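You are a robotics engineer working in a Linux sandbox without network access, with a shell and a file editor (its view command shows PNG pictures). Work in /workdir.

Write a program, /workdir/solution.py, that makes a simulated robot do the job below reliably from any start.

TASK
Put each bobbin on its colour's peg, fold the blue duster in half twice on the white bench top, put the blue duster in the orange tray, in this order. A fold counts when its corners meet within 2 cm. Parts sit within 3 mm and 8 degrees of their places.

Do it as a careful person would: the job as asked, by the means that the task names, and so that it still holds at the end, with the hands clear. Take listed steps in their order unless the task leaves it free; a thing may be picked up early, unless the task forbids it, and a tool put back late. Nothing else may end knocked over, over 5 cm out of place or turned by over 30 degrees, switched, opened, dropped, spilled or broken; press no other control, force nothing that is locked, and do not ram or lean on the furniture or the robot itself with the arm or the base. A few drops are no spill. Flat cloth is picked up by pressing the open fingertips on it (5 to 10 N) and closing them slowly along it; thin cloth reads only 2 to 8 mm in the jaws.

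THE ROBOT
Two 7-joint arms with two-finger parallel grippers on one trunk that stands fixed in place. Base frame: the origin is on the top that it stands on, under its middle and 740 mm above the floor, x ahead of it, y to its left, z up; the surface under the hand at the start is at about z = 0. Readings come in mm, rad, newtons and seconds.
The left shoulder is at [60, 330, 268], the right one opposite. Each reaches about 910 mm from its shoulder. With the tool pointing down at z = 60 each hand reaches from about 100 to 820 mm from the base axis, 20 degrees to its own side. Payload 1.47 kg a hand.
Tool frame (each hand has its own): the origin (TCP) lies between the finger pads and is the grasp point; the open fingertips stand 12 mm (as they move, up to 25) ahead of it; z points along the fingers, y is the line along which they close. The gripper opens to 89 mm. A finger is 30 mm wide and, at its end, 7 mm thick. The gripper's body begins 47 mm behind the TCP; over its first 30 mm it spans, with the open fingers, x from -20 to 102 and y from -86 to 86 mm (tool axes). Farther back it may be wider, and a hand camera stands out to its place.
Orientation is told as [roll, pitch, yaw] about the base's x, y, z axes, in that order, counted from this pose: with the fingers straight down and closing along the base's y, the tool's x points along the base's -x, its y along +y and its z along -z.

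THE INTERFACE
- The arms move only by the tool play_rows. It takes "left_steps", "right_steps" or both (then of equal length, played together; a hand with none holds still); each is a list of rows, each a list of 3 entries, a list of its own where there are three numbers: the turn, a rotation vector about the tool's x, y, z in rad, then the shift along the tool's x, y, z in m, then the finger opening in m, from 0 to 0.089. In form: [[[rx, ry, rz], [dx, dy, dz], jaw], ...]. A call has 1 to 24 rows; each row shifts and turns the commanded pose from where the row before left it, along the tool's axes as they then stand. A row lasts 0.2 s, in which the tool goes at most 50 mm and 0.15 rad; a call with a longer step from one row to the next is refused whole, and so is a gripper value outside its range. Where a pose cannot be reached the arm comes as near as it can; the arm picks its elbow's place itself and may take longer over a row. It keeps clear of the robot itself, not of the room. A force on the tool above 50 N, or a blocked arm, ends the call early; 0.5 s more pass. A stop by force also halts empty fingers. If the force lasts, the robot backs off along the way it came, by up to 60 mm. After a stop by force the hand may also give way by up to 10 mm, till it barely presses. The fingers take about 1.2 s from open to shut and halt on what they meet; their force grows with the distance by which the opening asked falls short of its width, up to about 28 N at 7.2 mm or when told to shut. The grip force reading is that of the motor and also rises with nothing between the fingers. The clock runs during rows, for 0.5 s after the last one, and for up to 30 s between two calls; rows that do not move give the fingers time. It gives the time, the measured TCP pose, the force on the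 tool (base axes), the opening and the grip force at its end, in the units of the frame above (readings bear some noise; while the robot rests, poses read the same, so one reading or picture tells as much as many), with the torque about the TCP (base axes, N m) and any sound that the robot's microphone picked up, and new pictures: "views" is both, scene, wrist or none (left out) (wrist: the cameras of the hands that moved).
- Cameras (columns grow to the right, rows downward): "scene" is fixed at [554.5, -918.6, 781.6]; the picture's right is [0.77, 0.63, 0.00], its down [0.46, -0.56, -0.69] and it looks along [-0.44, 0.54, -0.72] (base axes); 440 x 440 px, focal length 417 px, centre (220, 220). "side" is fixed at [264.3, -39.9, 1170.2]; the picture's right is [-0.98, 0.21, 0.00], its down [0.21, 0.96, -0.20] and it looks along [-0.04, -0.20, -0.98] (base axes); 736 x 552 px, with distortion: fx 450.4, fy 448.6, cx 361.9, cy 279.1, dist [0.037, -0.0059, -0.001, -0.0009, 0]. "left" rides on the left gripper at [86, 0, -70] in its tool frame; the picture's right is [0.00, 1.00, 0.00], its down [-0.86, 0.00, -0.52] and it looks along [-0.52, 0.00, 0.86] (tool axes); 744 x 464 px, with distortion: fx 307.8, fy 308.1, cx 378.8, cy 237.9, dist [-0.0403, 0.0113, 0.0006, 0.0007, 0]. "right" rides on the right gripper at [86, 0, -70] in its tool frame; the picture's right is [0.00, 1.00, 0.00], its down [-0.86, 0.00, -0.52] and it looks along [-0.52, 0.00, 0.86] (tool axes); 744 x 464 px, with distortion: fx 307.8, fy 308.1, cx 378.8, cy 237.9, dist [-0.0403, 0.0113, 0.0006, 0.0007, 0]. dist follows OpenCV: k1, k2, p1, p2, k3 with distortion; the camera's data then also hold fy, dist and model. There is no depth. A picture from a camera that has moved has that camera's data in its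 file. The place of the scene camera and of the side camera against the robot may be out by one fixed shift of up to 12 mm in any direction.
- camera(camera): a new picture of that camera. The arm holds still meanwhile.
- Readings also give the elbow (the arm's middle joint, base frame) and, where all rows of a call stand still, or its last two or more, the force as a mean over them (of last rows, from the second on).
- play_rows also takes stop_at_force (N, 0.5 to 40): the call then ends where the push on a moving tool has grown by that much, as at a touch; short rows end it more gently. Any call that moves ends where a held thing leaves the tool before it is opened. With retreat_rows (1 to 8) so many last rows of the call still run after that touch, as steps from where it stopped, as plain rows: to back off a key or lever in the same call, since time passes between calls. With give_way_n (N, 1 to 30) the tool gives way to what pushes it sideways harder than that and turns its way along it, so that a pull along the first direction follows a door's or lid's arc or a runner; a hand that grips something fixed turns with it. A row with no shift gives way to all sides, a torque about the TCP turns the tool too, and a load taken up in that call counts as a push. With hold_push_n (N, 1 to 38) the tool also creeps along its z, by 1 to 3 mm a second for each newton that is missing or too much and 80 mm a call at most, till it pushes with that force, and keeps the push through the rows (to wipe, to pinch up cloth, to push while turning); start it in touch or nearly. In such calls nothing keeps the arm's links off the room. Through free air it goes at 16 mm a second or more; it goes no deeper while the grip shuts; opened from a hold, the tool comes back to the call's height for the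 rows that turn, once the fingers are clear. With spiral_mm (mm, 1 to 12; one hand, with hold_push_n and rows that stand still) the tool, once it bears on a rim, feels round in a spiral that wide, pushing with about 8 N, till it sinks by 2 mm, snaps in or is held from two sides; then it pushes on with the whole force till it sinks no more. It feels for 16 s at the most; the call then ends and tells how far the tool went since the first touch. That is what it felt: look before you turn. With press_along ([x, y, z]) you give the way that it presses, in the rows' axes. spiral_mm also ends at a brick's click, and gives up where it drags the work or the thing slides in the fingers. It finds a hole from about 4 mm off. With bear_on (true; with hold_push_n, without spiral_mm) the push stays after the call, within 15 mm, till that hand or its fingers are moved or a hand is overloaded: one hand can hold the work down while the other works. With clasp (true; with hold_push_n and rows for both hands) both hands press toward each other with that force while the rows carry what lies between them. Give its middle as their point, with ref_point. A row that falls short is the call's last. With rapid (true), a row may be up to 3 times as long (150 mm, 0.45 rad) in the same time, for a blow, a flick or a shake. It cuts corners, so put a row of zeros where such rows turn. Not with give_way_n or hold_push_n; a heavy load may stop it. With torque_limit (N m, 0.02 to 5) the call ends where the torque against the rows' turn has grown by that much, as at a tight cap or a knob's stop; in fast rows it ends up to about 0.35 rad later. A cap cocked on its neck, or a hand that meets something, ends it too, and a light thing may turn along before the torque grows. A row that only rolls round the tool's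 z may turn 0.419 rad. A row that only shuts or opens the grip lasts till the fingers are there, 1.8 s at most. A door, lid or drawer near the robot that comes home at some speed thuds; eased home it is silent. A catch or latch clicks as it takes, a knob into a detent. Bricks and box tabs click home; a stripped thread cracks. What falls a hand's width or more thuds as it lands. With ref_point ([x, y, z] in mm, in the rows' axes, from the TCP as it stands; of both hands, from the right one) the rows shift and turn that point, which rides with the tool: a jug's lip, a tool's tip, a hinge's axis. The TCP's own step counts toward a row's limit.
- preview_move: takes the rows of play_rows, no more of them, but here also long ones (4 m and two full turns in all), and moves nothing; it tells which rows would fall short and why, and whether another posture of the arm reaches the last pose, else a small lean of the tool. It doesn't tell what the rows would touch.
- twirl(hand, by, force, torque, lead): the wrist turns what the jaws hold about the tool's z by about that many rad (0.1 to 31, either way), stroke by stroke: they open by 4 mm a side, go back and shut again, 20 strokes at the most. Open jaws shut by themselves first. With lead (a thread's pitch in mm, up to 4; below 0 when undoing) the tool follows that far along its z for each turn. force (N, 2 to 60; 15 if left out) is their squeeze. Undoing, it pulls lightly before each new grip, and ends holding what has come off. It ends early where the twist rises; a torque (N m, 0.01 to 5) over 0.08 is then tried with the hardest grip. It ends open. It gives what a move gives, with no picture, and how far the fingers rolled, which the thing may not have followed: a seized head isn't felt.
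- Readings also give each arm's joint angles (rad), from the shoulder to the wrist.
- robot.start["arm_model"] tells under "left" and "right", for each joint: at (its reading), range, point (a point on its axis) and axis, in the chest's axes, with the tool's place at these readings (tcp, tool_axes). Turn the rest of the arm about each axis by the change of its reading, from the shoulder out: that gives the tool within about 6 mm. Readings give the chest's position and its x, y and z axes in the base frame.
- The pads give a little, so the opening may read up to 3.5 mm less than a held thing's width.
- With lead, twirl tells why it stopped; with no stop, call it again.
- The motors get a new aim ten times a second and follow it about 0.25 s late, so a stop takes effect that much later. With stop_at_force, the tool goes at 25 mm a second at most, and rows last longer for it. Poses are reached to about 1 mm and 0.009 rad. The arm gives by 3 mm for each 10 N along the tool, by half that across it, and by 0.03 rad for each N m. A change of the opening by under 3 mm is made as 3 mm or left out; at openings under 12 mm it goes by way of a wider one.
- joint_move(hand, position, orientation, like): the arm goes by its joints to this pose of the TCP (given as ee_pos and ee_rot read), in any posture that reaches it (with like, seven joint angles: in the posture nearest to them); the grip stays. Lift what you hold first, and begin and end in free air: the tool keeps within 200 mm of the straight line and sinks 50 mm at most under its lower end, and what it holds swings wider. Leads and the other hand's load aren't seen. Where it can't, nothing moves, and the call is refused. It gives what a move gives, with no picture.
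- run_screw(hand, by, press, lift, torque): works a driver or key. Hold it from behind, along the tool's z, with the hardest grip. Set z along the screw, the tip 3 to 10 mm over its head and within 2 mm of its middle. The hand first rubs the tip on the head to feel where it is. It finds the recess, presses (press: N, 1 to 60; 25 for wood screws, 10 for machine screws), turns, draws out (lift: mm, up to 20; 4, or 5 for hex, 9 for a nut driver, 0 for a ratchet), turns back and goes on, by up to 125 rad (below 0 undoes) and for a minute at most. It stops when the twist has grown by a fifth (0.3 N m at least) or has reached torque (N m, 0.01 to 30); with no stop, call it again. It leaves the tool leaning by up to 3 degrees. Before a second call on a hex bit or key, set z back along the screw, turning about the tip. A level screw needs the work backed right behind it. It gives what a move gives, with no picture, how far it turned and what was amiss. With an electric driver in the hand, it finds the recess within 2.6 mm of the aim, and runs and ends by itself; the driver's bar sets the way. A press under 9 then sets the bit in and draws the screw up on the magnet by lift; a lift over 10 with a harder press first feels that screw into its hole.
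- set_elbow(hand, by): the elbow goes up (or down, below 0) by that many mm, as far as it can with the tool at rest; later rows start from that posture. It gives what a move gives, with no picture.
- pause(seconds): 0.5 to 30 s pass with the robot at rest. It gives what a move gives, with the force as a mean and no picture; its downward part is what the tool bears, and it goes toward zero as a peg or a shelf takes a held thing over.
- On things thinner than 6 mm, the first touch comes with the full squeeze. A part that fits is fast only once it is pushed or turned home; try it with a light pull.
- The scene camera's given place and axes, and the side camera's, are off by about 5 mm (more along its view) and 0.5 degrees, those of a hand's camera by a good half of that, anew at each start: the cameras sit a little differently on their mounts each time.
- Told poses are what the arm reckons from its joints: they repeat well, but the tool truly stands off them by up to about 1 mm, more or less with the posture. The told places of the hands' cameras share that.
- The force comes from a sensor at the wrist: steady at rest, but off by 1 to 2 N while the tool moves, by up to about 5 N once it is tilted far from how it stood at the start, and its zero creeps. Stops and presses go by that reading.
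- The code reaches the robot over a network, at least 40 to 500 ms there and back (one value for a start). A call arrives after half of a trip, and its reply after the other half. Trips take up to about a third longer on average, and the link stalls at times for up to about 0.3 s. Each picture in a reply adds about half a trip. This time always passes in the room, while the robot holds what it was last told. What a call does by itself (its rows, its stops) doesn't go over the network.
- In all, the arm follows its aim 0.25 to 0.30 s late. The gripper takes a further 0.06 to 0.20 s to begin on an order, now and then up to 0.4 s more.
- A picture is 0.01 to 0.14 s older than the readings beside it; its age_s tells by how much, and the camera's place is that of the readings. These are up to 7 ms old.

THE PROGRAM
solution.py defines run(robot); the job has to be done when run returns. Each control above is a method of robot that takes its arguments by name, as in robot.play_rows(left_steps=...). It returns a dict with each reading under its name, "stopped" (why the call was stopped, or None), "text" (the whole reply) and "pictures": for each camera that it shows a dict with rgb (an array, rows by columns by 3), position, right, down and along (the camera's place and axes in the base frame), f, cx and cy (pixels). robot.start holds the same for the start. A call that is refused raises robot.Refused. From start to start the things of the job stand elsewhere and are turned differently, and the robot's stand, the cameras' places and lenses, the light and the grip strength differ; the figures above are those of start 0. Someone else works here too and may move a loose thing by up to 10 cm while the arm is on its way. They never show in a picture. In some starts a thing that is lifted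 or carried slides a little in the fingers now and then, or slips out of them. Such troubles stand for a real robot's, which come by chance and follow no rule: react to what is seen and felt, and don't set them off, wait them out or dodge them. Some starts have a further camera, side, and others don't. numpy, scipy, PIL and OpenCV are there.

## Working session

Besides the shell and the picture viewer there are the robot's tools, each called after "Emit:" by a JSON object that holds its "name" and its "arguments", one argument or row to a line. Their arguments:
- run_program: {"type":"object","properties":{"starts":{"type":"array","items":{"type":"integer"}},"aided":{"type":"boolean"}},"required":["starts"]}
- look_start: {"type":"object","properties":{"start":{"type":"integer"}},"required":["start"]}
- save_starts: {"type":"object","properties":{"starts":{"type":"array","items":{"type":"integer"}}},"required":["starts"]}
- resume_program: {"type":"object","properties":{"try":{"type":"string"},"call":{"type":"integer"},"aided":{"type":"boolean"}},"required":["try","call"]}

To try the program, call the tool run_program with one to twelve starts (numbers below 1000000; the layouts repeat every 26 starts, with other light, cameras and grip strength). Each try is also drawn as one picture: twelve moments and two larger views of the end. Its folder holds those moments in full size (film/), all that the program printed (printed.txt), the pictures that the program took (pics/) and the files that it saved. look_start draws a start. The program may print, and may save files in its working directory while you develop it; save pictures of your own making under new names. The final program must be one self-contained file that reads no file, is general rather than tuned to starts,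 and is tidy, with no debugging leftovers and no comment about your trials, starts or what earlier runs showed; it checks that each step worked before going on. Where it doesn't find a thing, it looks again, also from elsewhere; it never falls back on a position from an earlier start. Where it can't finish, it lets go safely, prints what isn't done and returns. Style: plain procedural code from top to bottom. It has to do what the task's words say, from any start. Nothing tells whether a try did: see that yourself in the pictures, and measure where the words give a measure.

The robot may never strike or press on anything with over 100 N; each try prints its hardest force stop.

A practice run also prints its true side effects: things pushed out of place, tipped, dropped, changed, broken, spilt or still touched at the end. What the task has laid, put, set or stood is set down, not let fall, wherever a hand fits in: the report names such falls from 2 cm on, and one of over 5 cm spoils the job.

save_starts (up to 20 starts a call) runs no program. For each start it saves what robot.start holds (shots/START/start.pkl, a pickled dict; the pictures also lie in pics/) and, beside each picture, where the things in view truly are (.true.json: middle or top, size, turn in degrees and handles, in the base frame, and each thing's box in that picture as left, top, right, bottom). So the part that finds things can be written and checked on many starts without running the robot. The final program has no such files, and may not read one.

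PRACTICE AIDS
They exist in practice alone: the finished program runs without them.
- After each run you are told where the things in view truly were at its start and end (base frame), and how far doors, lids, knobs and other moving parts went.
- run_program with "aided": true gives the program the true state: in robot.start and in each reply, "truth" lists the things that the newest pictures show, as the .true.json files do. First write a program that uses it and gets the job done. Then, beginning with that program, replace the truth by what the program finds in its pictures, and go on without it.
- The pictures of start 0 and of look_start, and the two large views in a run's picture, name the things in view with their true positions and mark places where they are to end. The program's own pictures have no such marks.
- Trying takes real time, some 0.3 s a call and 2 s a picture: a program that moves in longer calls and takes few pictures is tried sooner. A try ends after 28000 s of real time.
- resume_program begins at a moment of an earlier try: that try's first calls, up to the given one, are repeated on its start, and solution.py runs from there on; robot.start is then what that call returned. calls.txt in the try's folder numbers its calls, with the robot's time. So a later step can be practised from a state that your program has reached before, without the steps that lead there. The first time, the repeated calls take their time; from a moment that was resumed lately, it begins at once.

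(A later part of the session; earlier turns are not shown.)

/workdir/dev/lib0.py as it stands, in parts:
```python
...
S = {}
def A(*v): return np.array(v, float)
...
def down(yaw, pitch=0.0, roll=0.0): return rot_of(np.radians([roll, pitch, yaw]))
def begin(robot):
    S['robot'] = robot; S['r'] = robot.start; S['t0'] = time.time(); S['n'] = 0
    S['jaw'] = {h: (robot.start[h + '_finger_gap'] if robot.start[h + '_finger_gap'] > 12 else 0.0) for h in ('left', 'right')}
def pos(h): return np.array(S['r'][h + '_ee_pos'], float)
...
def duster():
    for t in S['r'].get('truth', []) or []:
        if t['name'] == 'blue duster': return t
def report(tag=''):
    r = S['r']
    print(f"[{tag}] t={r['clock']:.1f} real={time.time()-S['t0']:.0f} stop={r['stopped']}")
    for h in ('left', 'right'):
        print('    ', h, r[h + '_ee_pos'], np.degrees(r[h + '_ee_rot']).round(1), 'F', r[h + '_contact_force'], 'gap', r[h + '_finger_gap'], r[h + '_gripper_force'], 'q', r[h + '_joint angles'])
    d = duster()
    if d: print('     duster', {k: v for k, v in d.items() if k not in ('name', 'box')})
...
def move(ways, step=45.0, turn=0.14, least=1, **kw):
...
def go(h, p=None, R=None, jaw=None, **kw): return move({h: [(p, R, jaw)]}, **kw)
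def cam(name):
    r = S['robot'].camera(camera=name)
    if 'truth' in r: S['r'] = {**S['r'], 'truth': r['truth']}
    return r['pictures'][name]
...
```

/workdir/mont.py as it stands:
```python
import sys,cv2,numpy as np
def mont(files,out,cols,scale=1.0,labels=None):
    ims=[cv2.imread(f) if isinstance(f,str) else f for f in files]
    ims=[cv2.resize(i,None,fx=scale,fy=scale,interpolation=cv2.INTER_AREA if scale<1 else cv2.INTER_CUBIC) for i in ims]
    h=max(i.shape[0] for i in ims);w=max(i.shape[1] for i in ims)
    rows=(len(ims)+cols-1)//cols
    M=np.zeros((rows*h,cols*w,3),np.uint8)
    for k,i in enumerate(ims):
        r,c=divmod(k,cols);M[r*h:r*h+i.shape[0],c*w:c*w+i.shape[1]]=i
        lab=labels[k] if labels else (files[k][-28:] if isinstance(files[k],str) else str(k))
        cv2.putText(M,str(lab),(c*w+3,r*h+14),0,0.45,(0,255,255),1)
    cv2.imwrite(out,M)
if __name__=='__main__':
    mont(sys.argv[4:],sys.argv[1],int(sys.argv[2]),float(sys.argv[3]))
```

```bash
cd /workdir; ls runs/003_start0 runs/003_start0/*/; cat runs/003_start0/calls.txt | cut -c1-200; head -90 runs/003_start0/printed.txt | cut -c1-330
```

```text
runs/003_start0:
calls.txt
film
film.png
pics
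printed.txt
solution.py

runs/003_start0/film/:
00_0s.png
01_6s.png
02_6s.png
03_11s.png
04_11s.png
05_19s.png
06_19s.png
07_22s.png
08_22s.png
09_25s.png
10_25s.png
11_26s.png

runs/003_start0/pics/:
000_left.json
000_left.png
000_right.json
000_right.png
000_scene.json
000_scene.png
000_side.json
000_side.png
005_right.json
005_right.png
006_right.json
006_right.png
009_right.json
009_right.png
011_right.json
011_right.png
011_scene.json
011_scene.png
012_right.json
012_right.png
012_scene.json
012_scene.png
013_side.json
013_side.png
1 2.5 s play_rows
2 5.7 s play_rows
3 7.7 s play_rows
4 8.1 s camera
5 9.9 s play_rows
6 11.4 s play_rows
7 19.4 s play_rows
8 21.8 s play_rows
9 25.1 s play_rows
10 25.6 s camera
[start] t=0.0 real=0 stop=None
     left [462.0, -32.8, 273.2] [0. 0. 0.] F [0.0, 0.0, 0.0] gap 88.8 0.1 q [0.592, 0.222, 0.162, 1.639, -0.037, 1.285, -2.381]
     right [68.7, -730.4, 334.0] [0.  0.  0.1] F [0.0, 0.0, 0.0] gap 88.8 0.0 q [-1.52, -0.265, -0.024, 2.012, -0.005, 1.396, 1.597]
     duster {'centre': [256.0, -198.0, 19.0], 'corners': [[396.0, -144.0, 5.0], [158.0, -104.0, 9.0], [164.0, -228.0, 1.0], [335.0, -334.0, 1.0]], 'top_z': 62.0, 'own_corners': [[223.0, -225.0, 1.0], [145.0, -143.0, 1.0], [313.0, -187.0, 1.0], [335.0, -334.0, 1.0]], 'lies_open': 0.29}
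dict_keys(['stopped', 'text', 'clock', 'left_ee_pos', 'left_ee_rot', 'left_contact_force', 'left_wrist_torque', 'left_finger_gap', 'left_gripper_force', 'left_joint angles', 'left_elbow', 'right_ee_pos', 'right_ee_rot', 'right_contact_force', 'right_wrist_torque', 'right_finger_gap', 'right_gripper_force', 'right_joint angles', 
[left away] t=2.5 real=2 stop=None
     left [399.5, 250.3, 350.6] [-0.1 -0.2 60.1] F [0.2, 0.0, 0.2] gap 88.8 0.0 q [0.305, -0.438, -0.056, 2.112, -0.026, 1.464, -1.834]
     right [68.9, -730.3, 334.0] [0.  0.  0.1] F [0.0, -0.1, 0.1] gap 88.8 0.0 q [-1.52, -0.265, -0.024, 2.012, -0.007, 1.396, 1.597]
     duster {'centre': [256.0, -198.0, 19.0], 'corners': [[396.0, -144.0, 5.0], [158.0, -104.0, 9.0], [164.0, -228.0, 1.0], [335.0, -334.0, 1.0]], 'top_z': 62.0, 'own_corners': [[223.0, -225.0, 1.0], [145.0, -143.0, 1.0], [313.0, -187.0, 1.0], [335.0, -334.0, 1.0]], 'lies_open': 0.29}
clock: 2.5
left_ee_pos: [399.5, 250.3, 350.6]
left_ee_rot: [-0.002, -0.004, 1.049]
left_contact_force: [0.2, 0.0, 0.2]
left_wrist_torque: [0.01, 0.03, 0.0]
left_finger_gap: 88.8
left_gripper_force: 0.0
left_joint angles: [0.305, -0.438, -0.056, 2.112, -0.026, 1.464, -1.834]
left_elbow: [-13.0, 356.1, 556.1]
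right_ee_pos: [68.9, -730.3, 334.0]
right_ee_rot: [0.0, 0.0, 0.002]
right_contact_force: [0.0, -0.1, 0.1]
right_wrist_torque: [0.02, 0.0, 0.0]
right_finger_gap: 88.8
right_gripper_force: 0.0
right_joint angles: [-1.52, -0.265, -0.024, 2.012, -0.007, 1.396, 1.597]
right_elbow: [57.0, -304.0, 564.9]
left joints allow a turn about the tool's z of: [1.396, -6.283]
chest position: [-0.1, 0.0, 268.0]
chest axes: [[1.0, 0.0001, 0.0], [-0.0001, 1.0, 0.0], [0.0, 0.0, 1.0]]
dict_keys(['stopped', 'text', 'clock', 'left_ee_pos', 'left_ee_rot', 'left_contact_force', 'left_wrist_torque', 'left_finger_gap', 'left_gripper_force', 'left_joint angles', 'left_elbow', 'right_ee_pos', 'right_ee_rot', 'right_contact_force', 'right_wrist_torque', 'right_finger_gap', 'right_gripper_force', 'right_joint angles', 
[r1] t=5.7 real=4 stop=None
     left [399.5, 250.1, 349.8] [-0.1 -0.2 60. ] F [0.3, 0.1, -0.1] gap 88.8 0.1 q [0.305, -0.438, -0.056, 2.115, -0.028, 1.463, -1.836]
     right [300.5, -559.5, 300.7] [ 0.2  0.1 90. ] F [-0.2, 0.3, 0.1] gap 88.8 0.0 q [-1.002, -0.511, 0.192, 2.3, 0.093, 1.347, 0.716]
     duster {'centre': [256.0, -198.0, 19.0], 'corners': [[396.0, -144.0, 5.0], [158.0, -104.0, 9.0], [164.0, -228.0, 1.0], [335.0, -334.0, 1.0]], 'top_z': 62.0, 'own_corners': [[223.0, -225.0, 1.0], [145.0, -143.0, 1.0], [313.0, -187.0, 1.0], [335.0, -334.0, 1.0]], 'lies_open': 0.29}
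[r2] t=7.7 real=7 stop=None
     left [399.5, 250.1, 349.8] [-0.1 -0.2 60. ] F [0.3, 0.3, -0.1] gap 88.8 0.1 q [0.305, -0.438, -0.056, 2.114, -0.028, 1.463, -1.836]
     right [329.7, -320.2, 200.5] [ -0.2  -0.1 100. ] F [-0.1, 0.0, 0.2] gap 40.3 0.0 q [-0.632, -0.84, 0.579, 2.698, 0.45, 1.227, 1.016]
     duster {'centre': [256.0, -198.0, 19.0], 'corners': [[396.0, -144.0, 5.0], [158.0, -104.0, 9.0], [164.0, -228.0, 1.0], [335.0, -334.0, 1.0]], 'top_z': 62.0, 'own_corners': [[223.0, -225.0, 1.0], [145.0, -143.0, 1.0], [313.0, -187.0, 1.0], [335.0, -334.0, 1.0]], 'lies_open': 0.29}
[r3] t=9.9 real=11 stop=None
     left [399.4, 250.1, 349.8] [-0.1 -0.3 60. ] F [0.3, 0.0, -0.2] gap 88.8 0.1 q [0.305, -0.44, -0.056, 2.115, -0.028, 1.463, -1.836]
     right [327.6, -318.6, 30.3] [ 1.000e-01 -2.000e-01  1.001e+02] F [0.0, 0.4, 0.3] gap 40.3 0.0 q [-0.749, -0.298, 0.946, 2.932, 0.581, 0.456, 1.038]
     duster {'centre': [256.0, -198.0, 19.0], 'corners': [[396.0, -144.0, 5.0], [158.0, -104.0, 9.0], [164.0, -228.0, 1.0], [335.0, -334.0, 1.0]], 'top_z': 62.0, 'own_corners': [[223.0, -225.0, 1.0], [145.0, -143.0, 1.0], [313.0, -187.0, 1.0], [335.0, -334.0, 1.0]], 'lies_open': 0.29}
[touch] t=11.4 real=15 stop=stopped in row 3 (right hand): the force on the tool changed by as much as was asked; the commanded pose now lies on the row's line, as far along as the tool got
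     left [399.5, 250.1, 349.8] [-0.1 -0.2 60. ] F [0.4, 0.1, -0.3] gap 88.8 0.1 q [0.305, -0.438, -0.056, 2.115, -0.028, 1.463, -1.836]
     right [327.8, -318.2, 25.7] [ 0.000e+00 -1.000e-01  1.001e+02] F [-0.3, -0.1, 1.7] gap 40.3 0.1 q [-0.764, -0.269, 0.962, 2.936, 0.565, 0.422, 1.051]
     duster {'centre': [256.0, -197.0, 19.0], 'corners': [[396.0, -144.0, 5.0], [158.0, -104.0, 9.0], [164.0, -228.0, 1.0], [335.0, -333.0, 1.0]], 'top_z': 62.0, 'own_corners': [[223.0, -225.0, 1.0], [145.0, -143.0, 1.0], [313.0, -187.0, 1.0], [335.0, -333.0, 1.0]], 'lies_open': 0.29}
clock: 11.4
left_ee_pos: [399.5, 250.1, 349.8]
left_ee_rot: [-0.002, -0.004, 1.047]
left_contact_force: [0.4, 0.1, -0.3]
left_wrist_torque: [-0.01, 0.05, 0.0]
left_finger_gap: 88.8
left_gripper_force: 0.1
left_joint angles: [0.305, -0.438, -0.056, 2.115, -0.028, 1.463, -1.836]
left_elbow: [-13.1, 355.9, 556.0]
right_ee_pos: [327.8, -318.2, 25.7]
right_ee_rot: [0.0, -0.002, 1.747]
right_contact_force: [-0.3, -0.1, 1.7]
right_wrist_torque: [0.04, 0.0, 0.0]
right_finger_gap: 40.3
right_gripper_force: 0.1
right_joint angles: [-0.764, -0.269, 0.962, 2.936, 0.565, 0.422, 1.051]
right_elbow: [55.0, -264.9, 558.1]
right joints allow a turn about the tool's z of: [1.222, -4.538]
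chest position: [-0.1, 0.0, 268.0]
chest axes: [[1.0, 0.0, 0.0], [0.0, 1.0, 0.0], [0.0, 0.0, 1.0]]
stopped in row 3 (right hand): the force on the tool changed by as much as was asked; the commanded pose now lies on the row's line, as far along as the tool got
[pinch] t=19.4 real=38 stop=None
     left [399.5, 250.1, 349.8] [-0.1 -0.2 60. ] F [0.3, 0.1, -0.2] gap 88.8 0.1 q [0.305, -0.438, -0.056, 2.115, -0.028, 1.463, -1.836]
     right [329.1, -318.0, 26.3] [-1.000e-01 -1.000e-01  1.001e+02] F [-0.5, -0.4, 6.8] gap 2.9 3.0 q [-0.763, -0.267, 0.96, 2.934, 0.562, 0.421, 1.052]
     duster {'centre': [255.0, -198.0, 19.0], 'corners': [[397.0, -146.0, 7.0], [158.0, -104.0, 9.0], [194.0, -268.0, 15.0], [333.0, -331.0, 1.0]], 'top_z': 61.0, 'own_corners': [[223.0, -225.0, 1.0], [145.0, -143.0, 1.0], [313.0, -187.0, 1.0], [333.0, -331.0, 1.0]], 'lies_open': 0.28}
clock: 19.4
left_ee_pos: [399.5, 250.1, 349.8]
left_ee_rot: [-0.002, -0.004, 1.047]
left_contact_force: [0.3, 0.1, -0.2]
left_mean force: [0.3, 0.08, -0.21]
left_wrist_torque: [-0.02, 0.04, 0.0]
left_finger_gap: 88.8
left_gripper_force: 0.1
left_joint angles: [0.305, -0.438, -0.056, 2.115, -0.028, 1.463, -1.836]
left_elbow: [-13.1, 355.9, 556.0]
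right_ee_pos: [329.1, -318.0, 26.3]
right_ee_rot: [-0.002, -0.002, 1.747]
right_contact_force: [-0.5, -0.4, 6.8]
right_mean force: [-0.56, -0.22, 6.99]
right_wrist_torque: [0.02, 0.0, 0.01]
right_finger_gap: 2.9
right_gripper_force: 3.0
right_joint angles: [-0.763, -0.267, 0.96, 2.934, 0.562, 0.421, 1.052]
right_elbow: [55.0, -266.1, 558.9]
```

View /workdir/runs/003_start0/film.png

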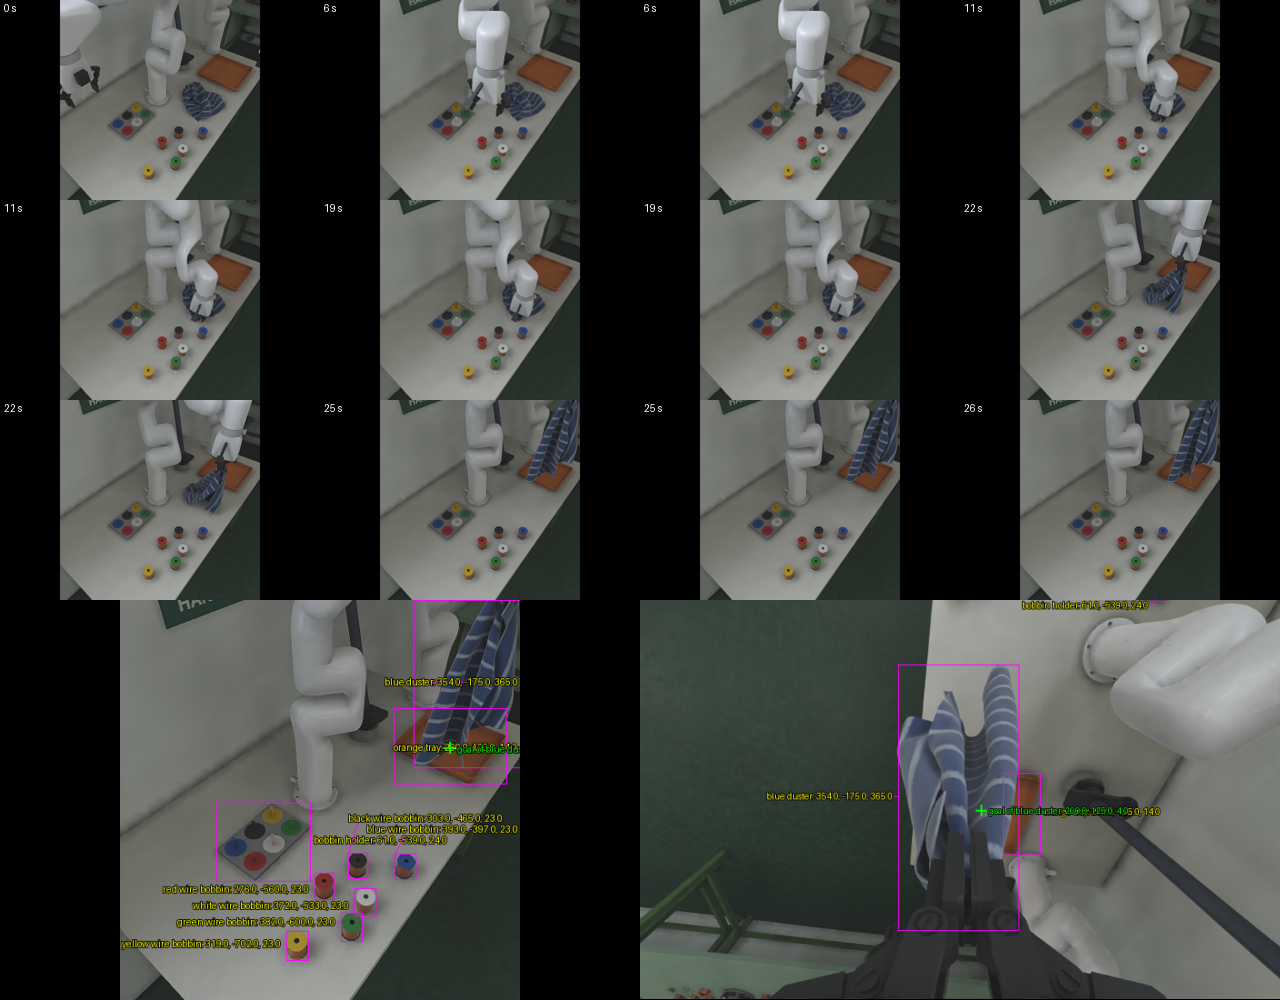

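```bash
cd /workdir; python3 mont.py v/a.png 2 1.2 runs/003_start0/pics/{005_right,006_right,009_right,013_side}.png
```

```text
(no output)
```

View /workdir/v/a.png

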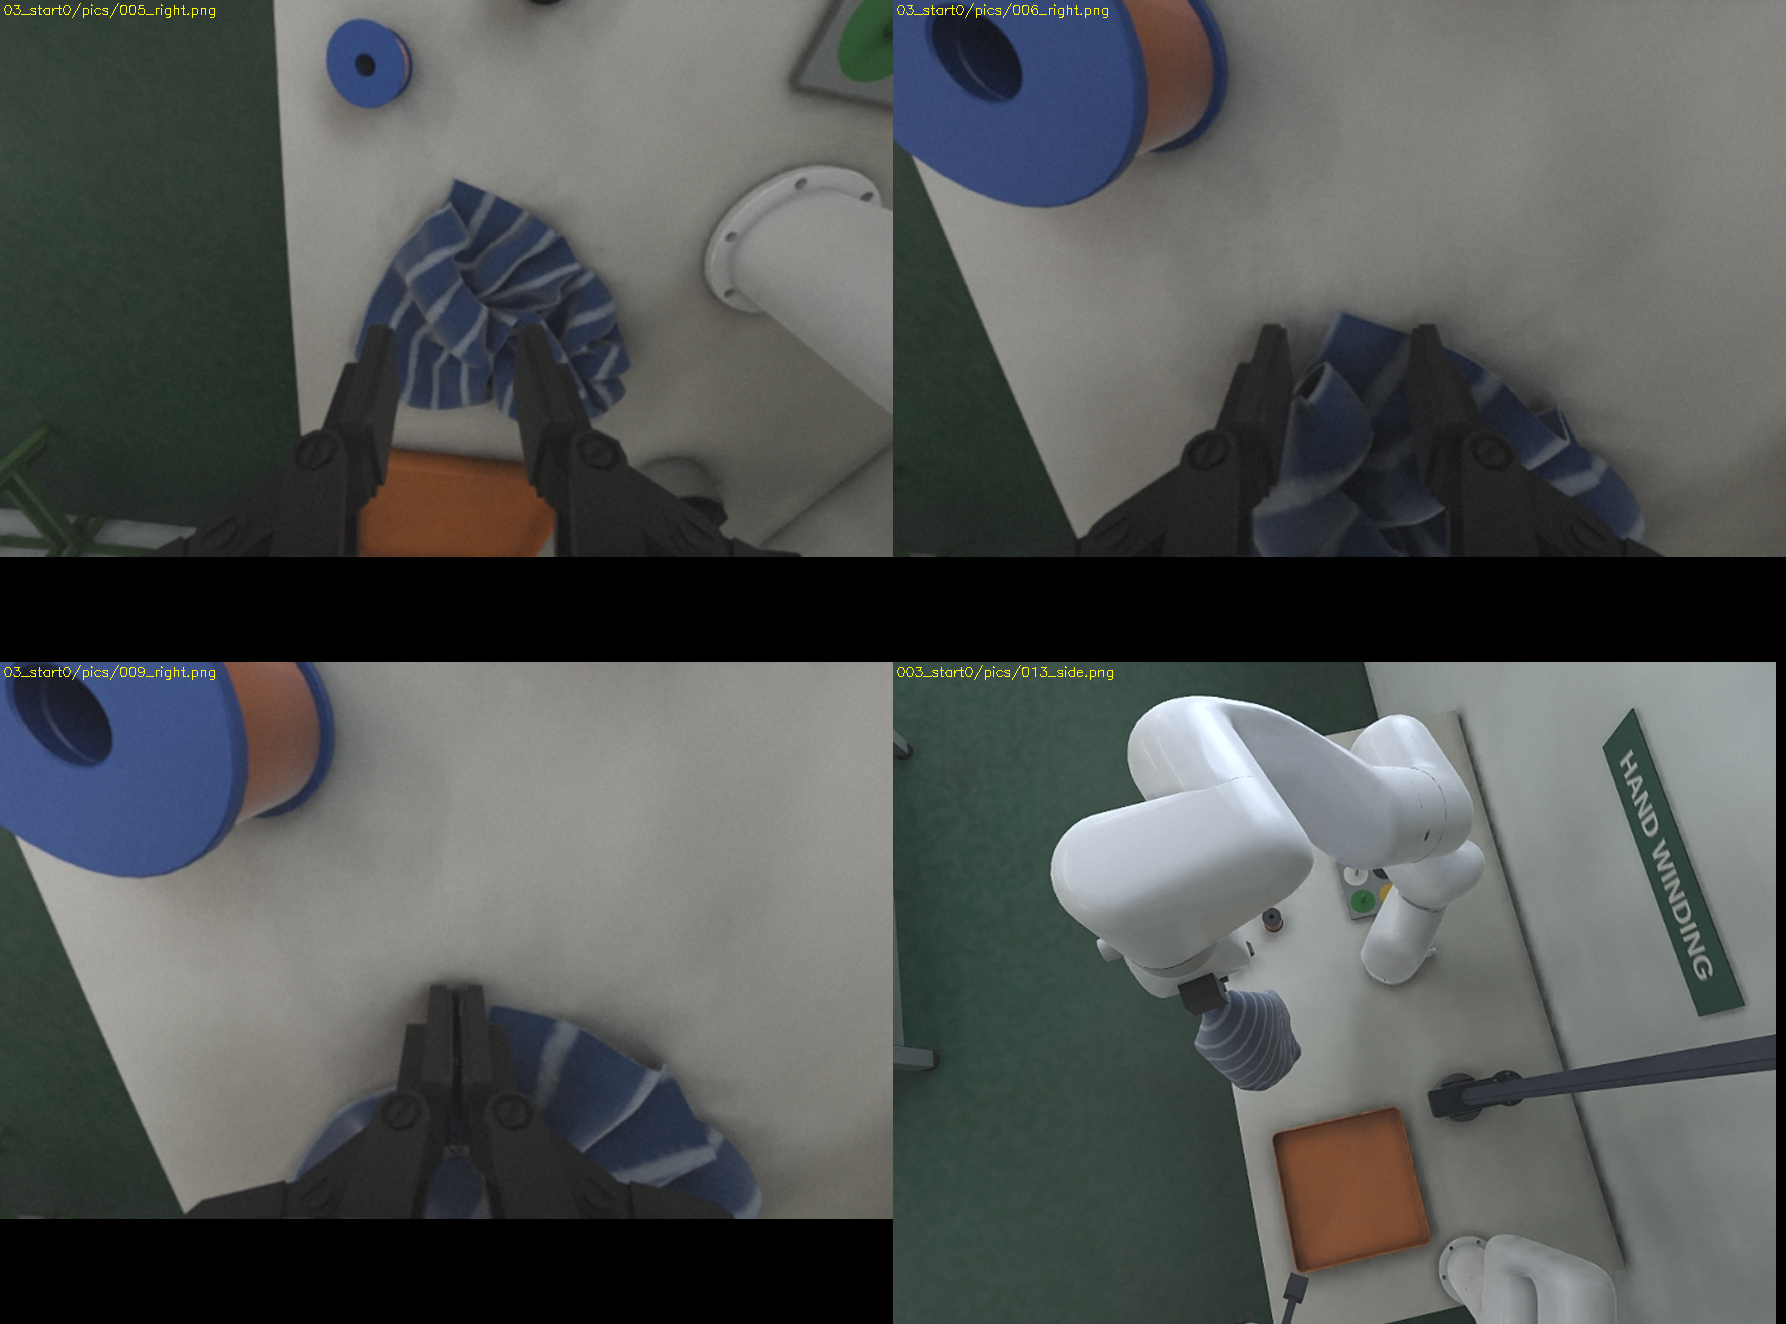

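```bash
cd /workdir; cat > dev/e2.py <<'E'
def run(robot):
    begin(robot)
    d = duster()
    c = A(*d['own_corners'][3]); m = A(*d['centre'])
    u = (c - m)[:2]; u /= np.linalg.norm(u)
    yaw = np.degrees(np.arctan2(-u[1], -u[0]))
    p = c[:2] - 12 * u
    move({'left': [((400, 250, 350), down(60), None)], 'right': [((300, -560, 300), down(90), None)]})
    move({'right': [((p[0], p[1], 150), down(yaw), 30), ((p[0], p[1], 45), None, 30)]}, views='wrist')
    go('right', (p[0], p[1], 15), None, 30, step=5, stop_at_force=3); report('touch')
    z = pos('right')[2]
    go('right', (p[0], p[1], z - 2), None, 30); report('press')
    move({'right': [(None, None, 0)] + [(None, None, 0)]}, least=3, views='wrist'); report('pinch')
    go('right', (340, -230, 300), None, 0, views='wrist')
    go('right', (360, -200, 620), None, 0, views='wrist')
    S['r'] = robot.pause(seconds=2); cam('side'); report('lift2')
    d = duster(); print('DIST', [round(np.linalg.norm(A(*k) - A(*d['own_corners'][3]))) for k in d['own_corners']])
E
cat dev/lib0.py dev/e2.py > solution.py
```

```text
(no output)
```

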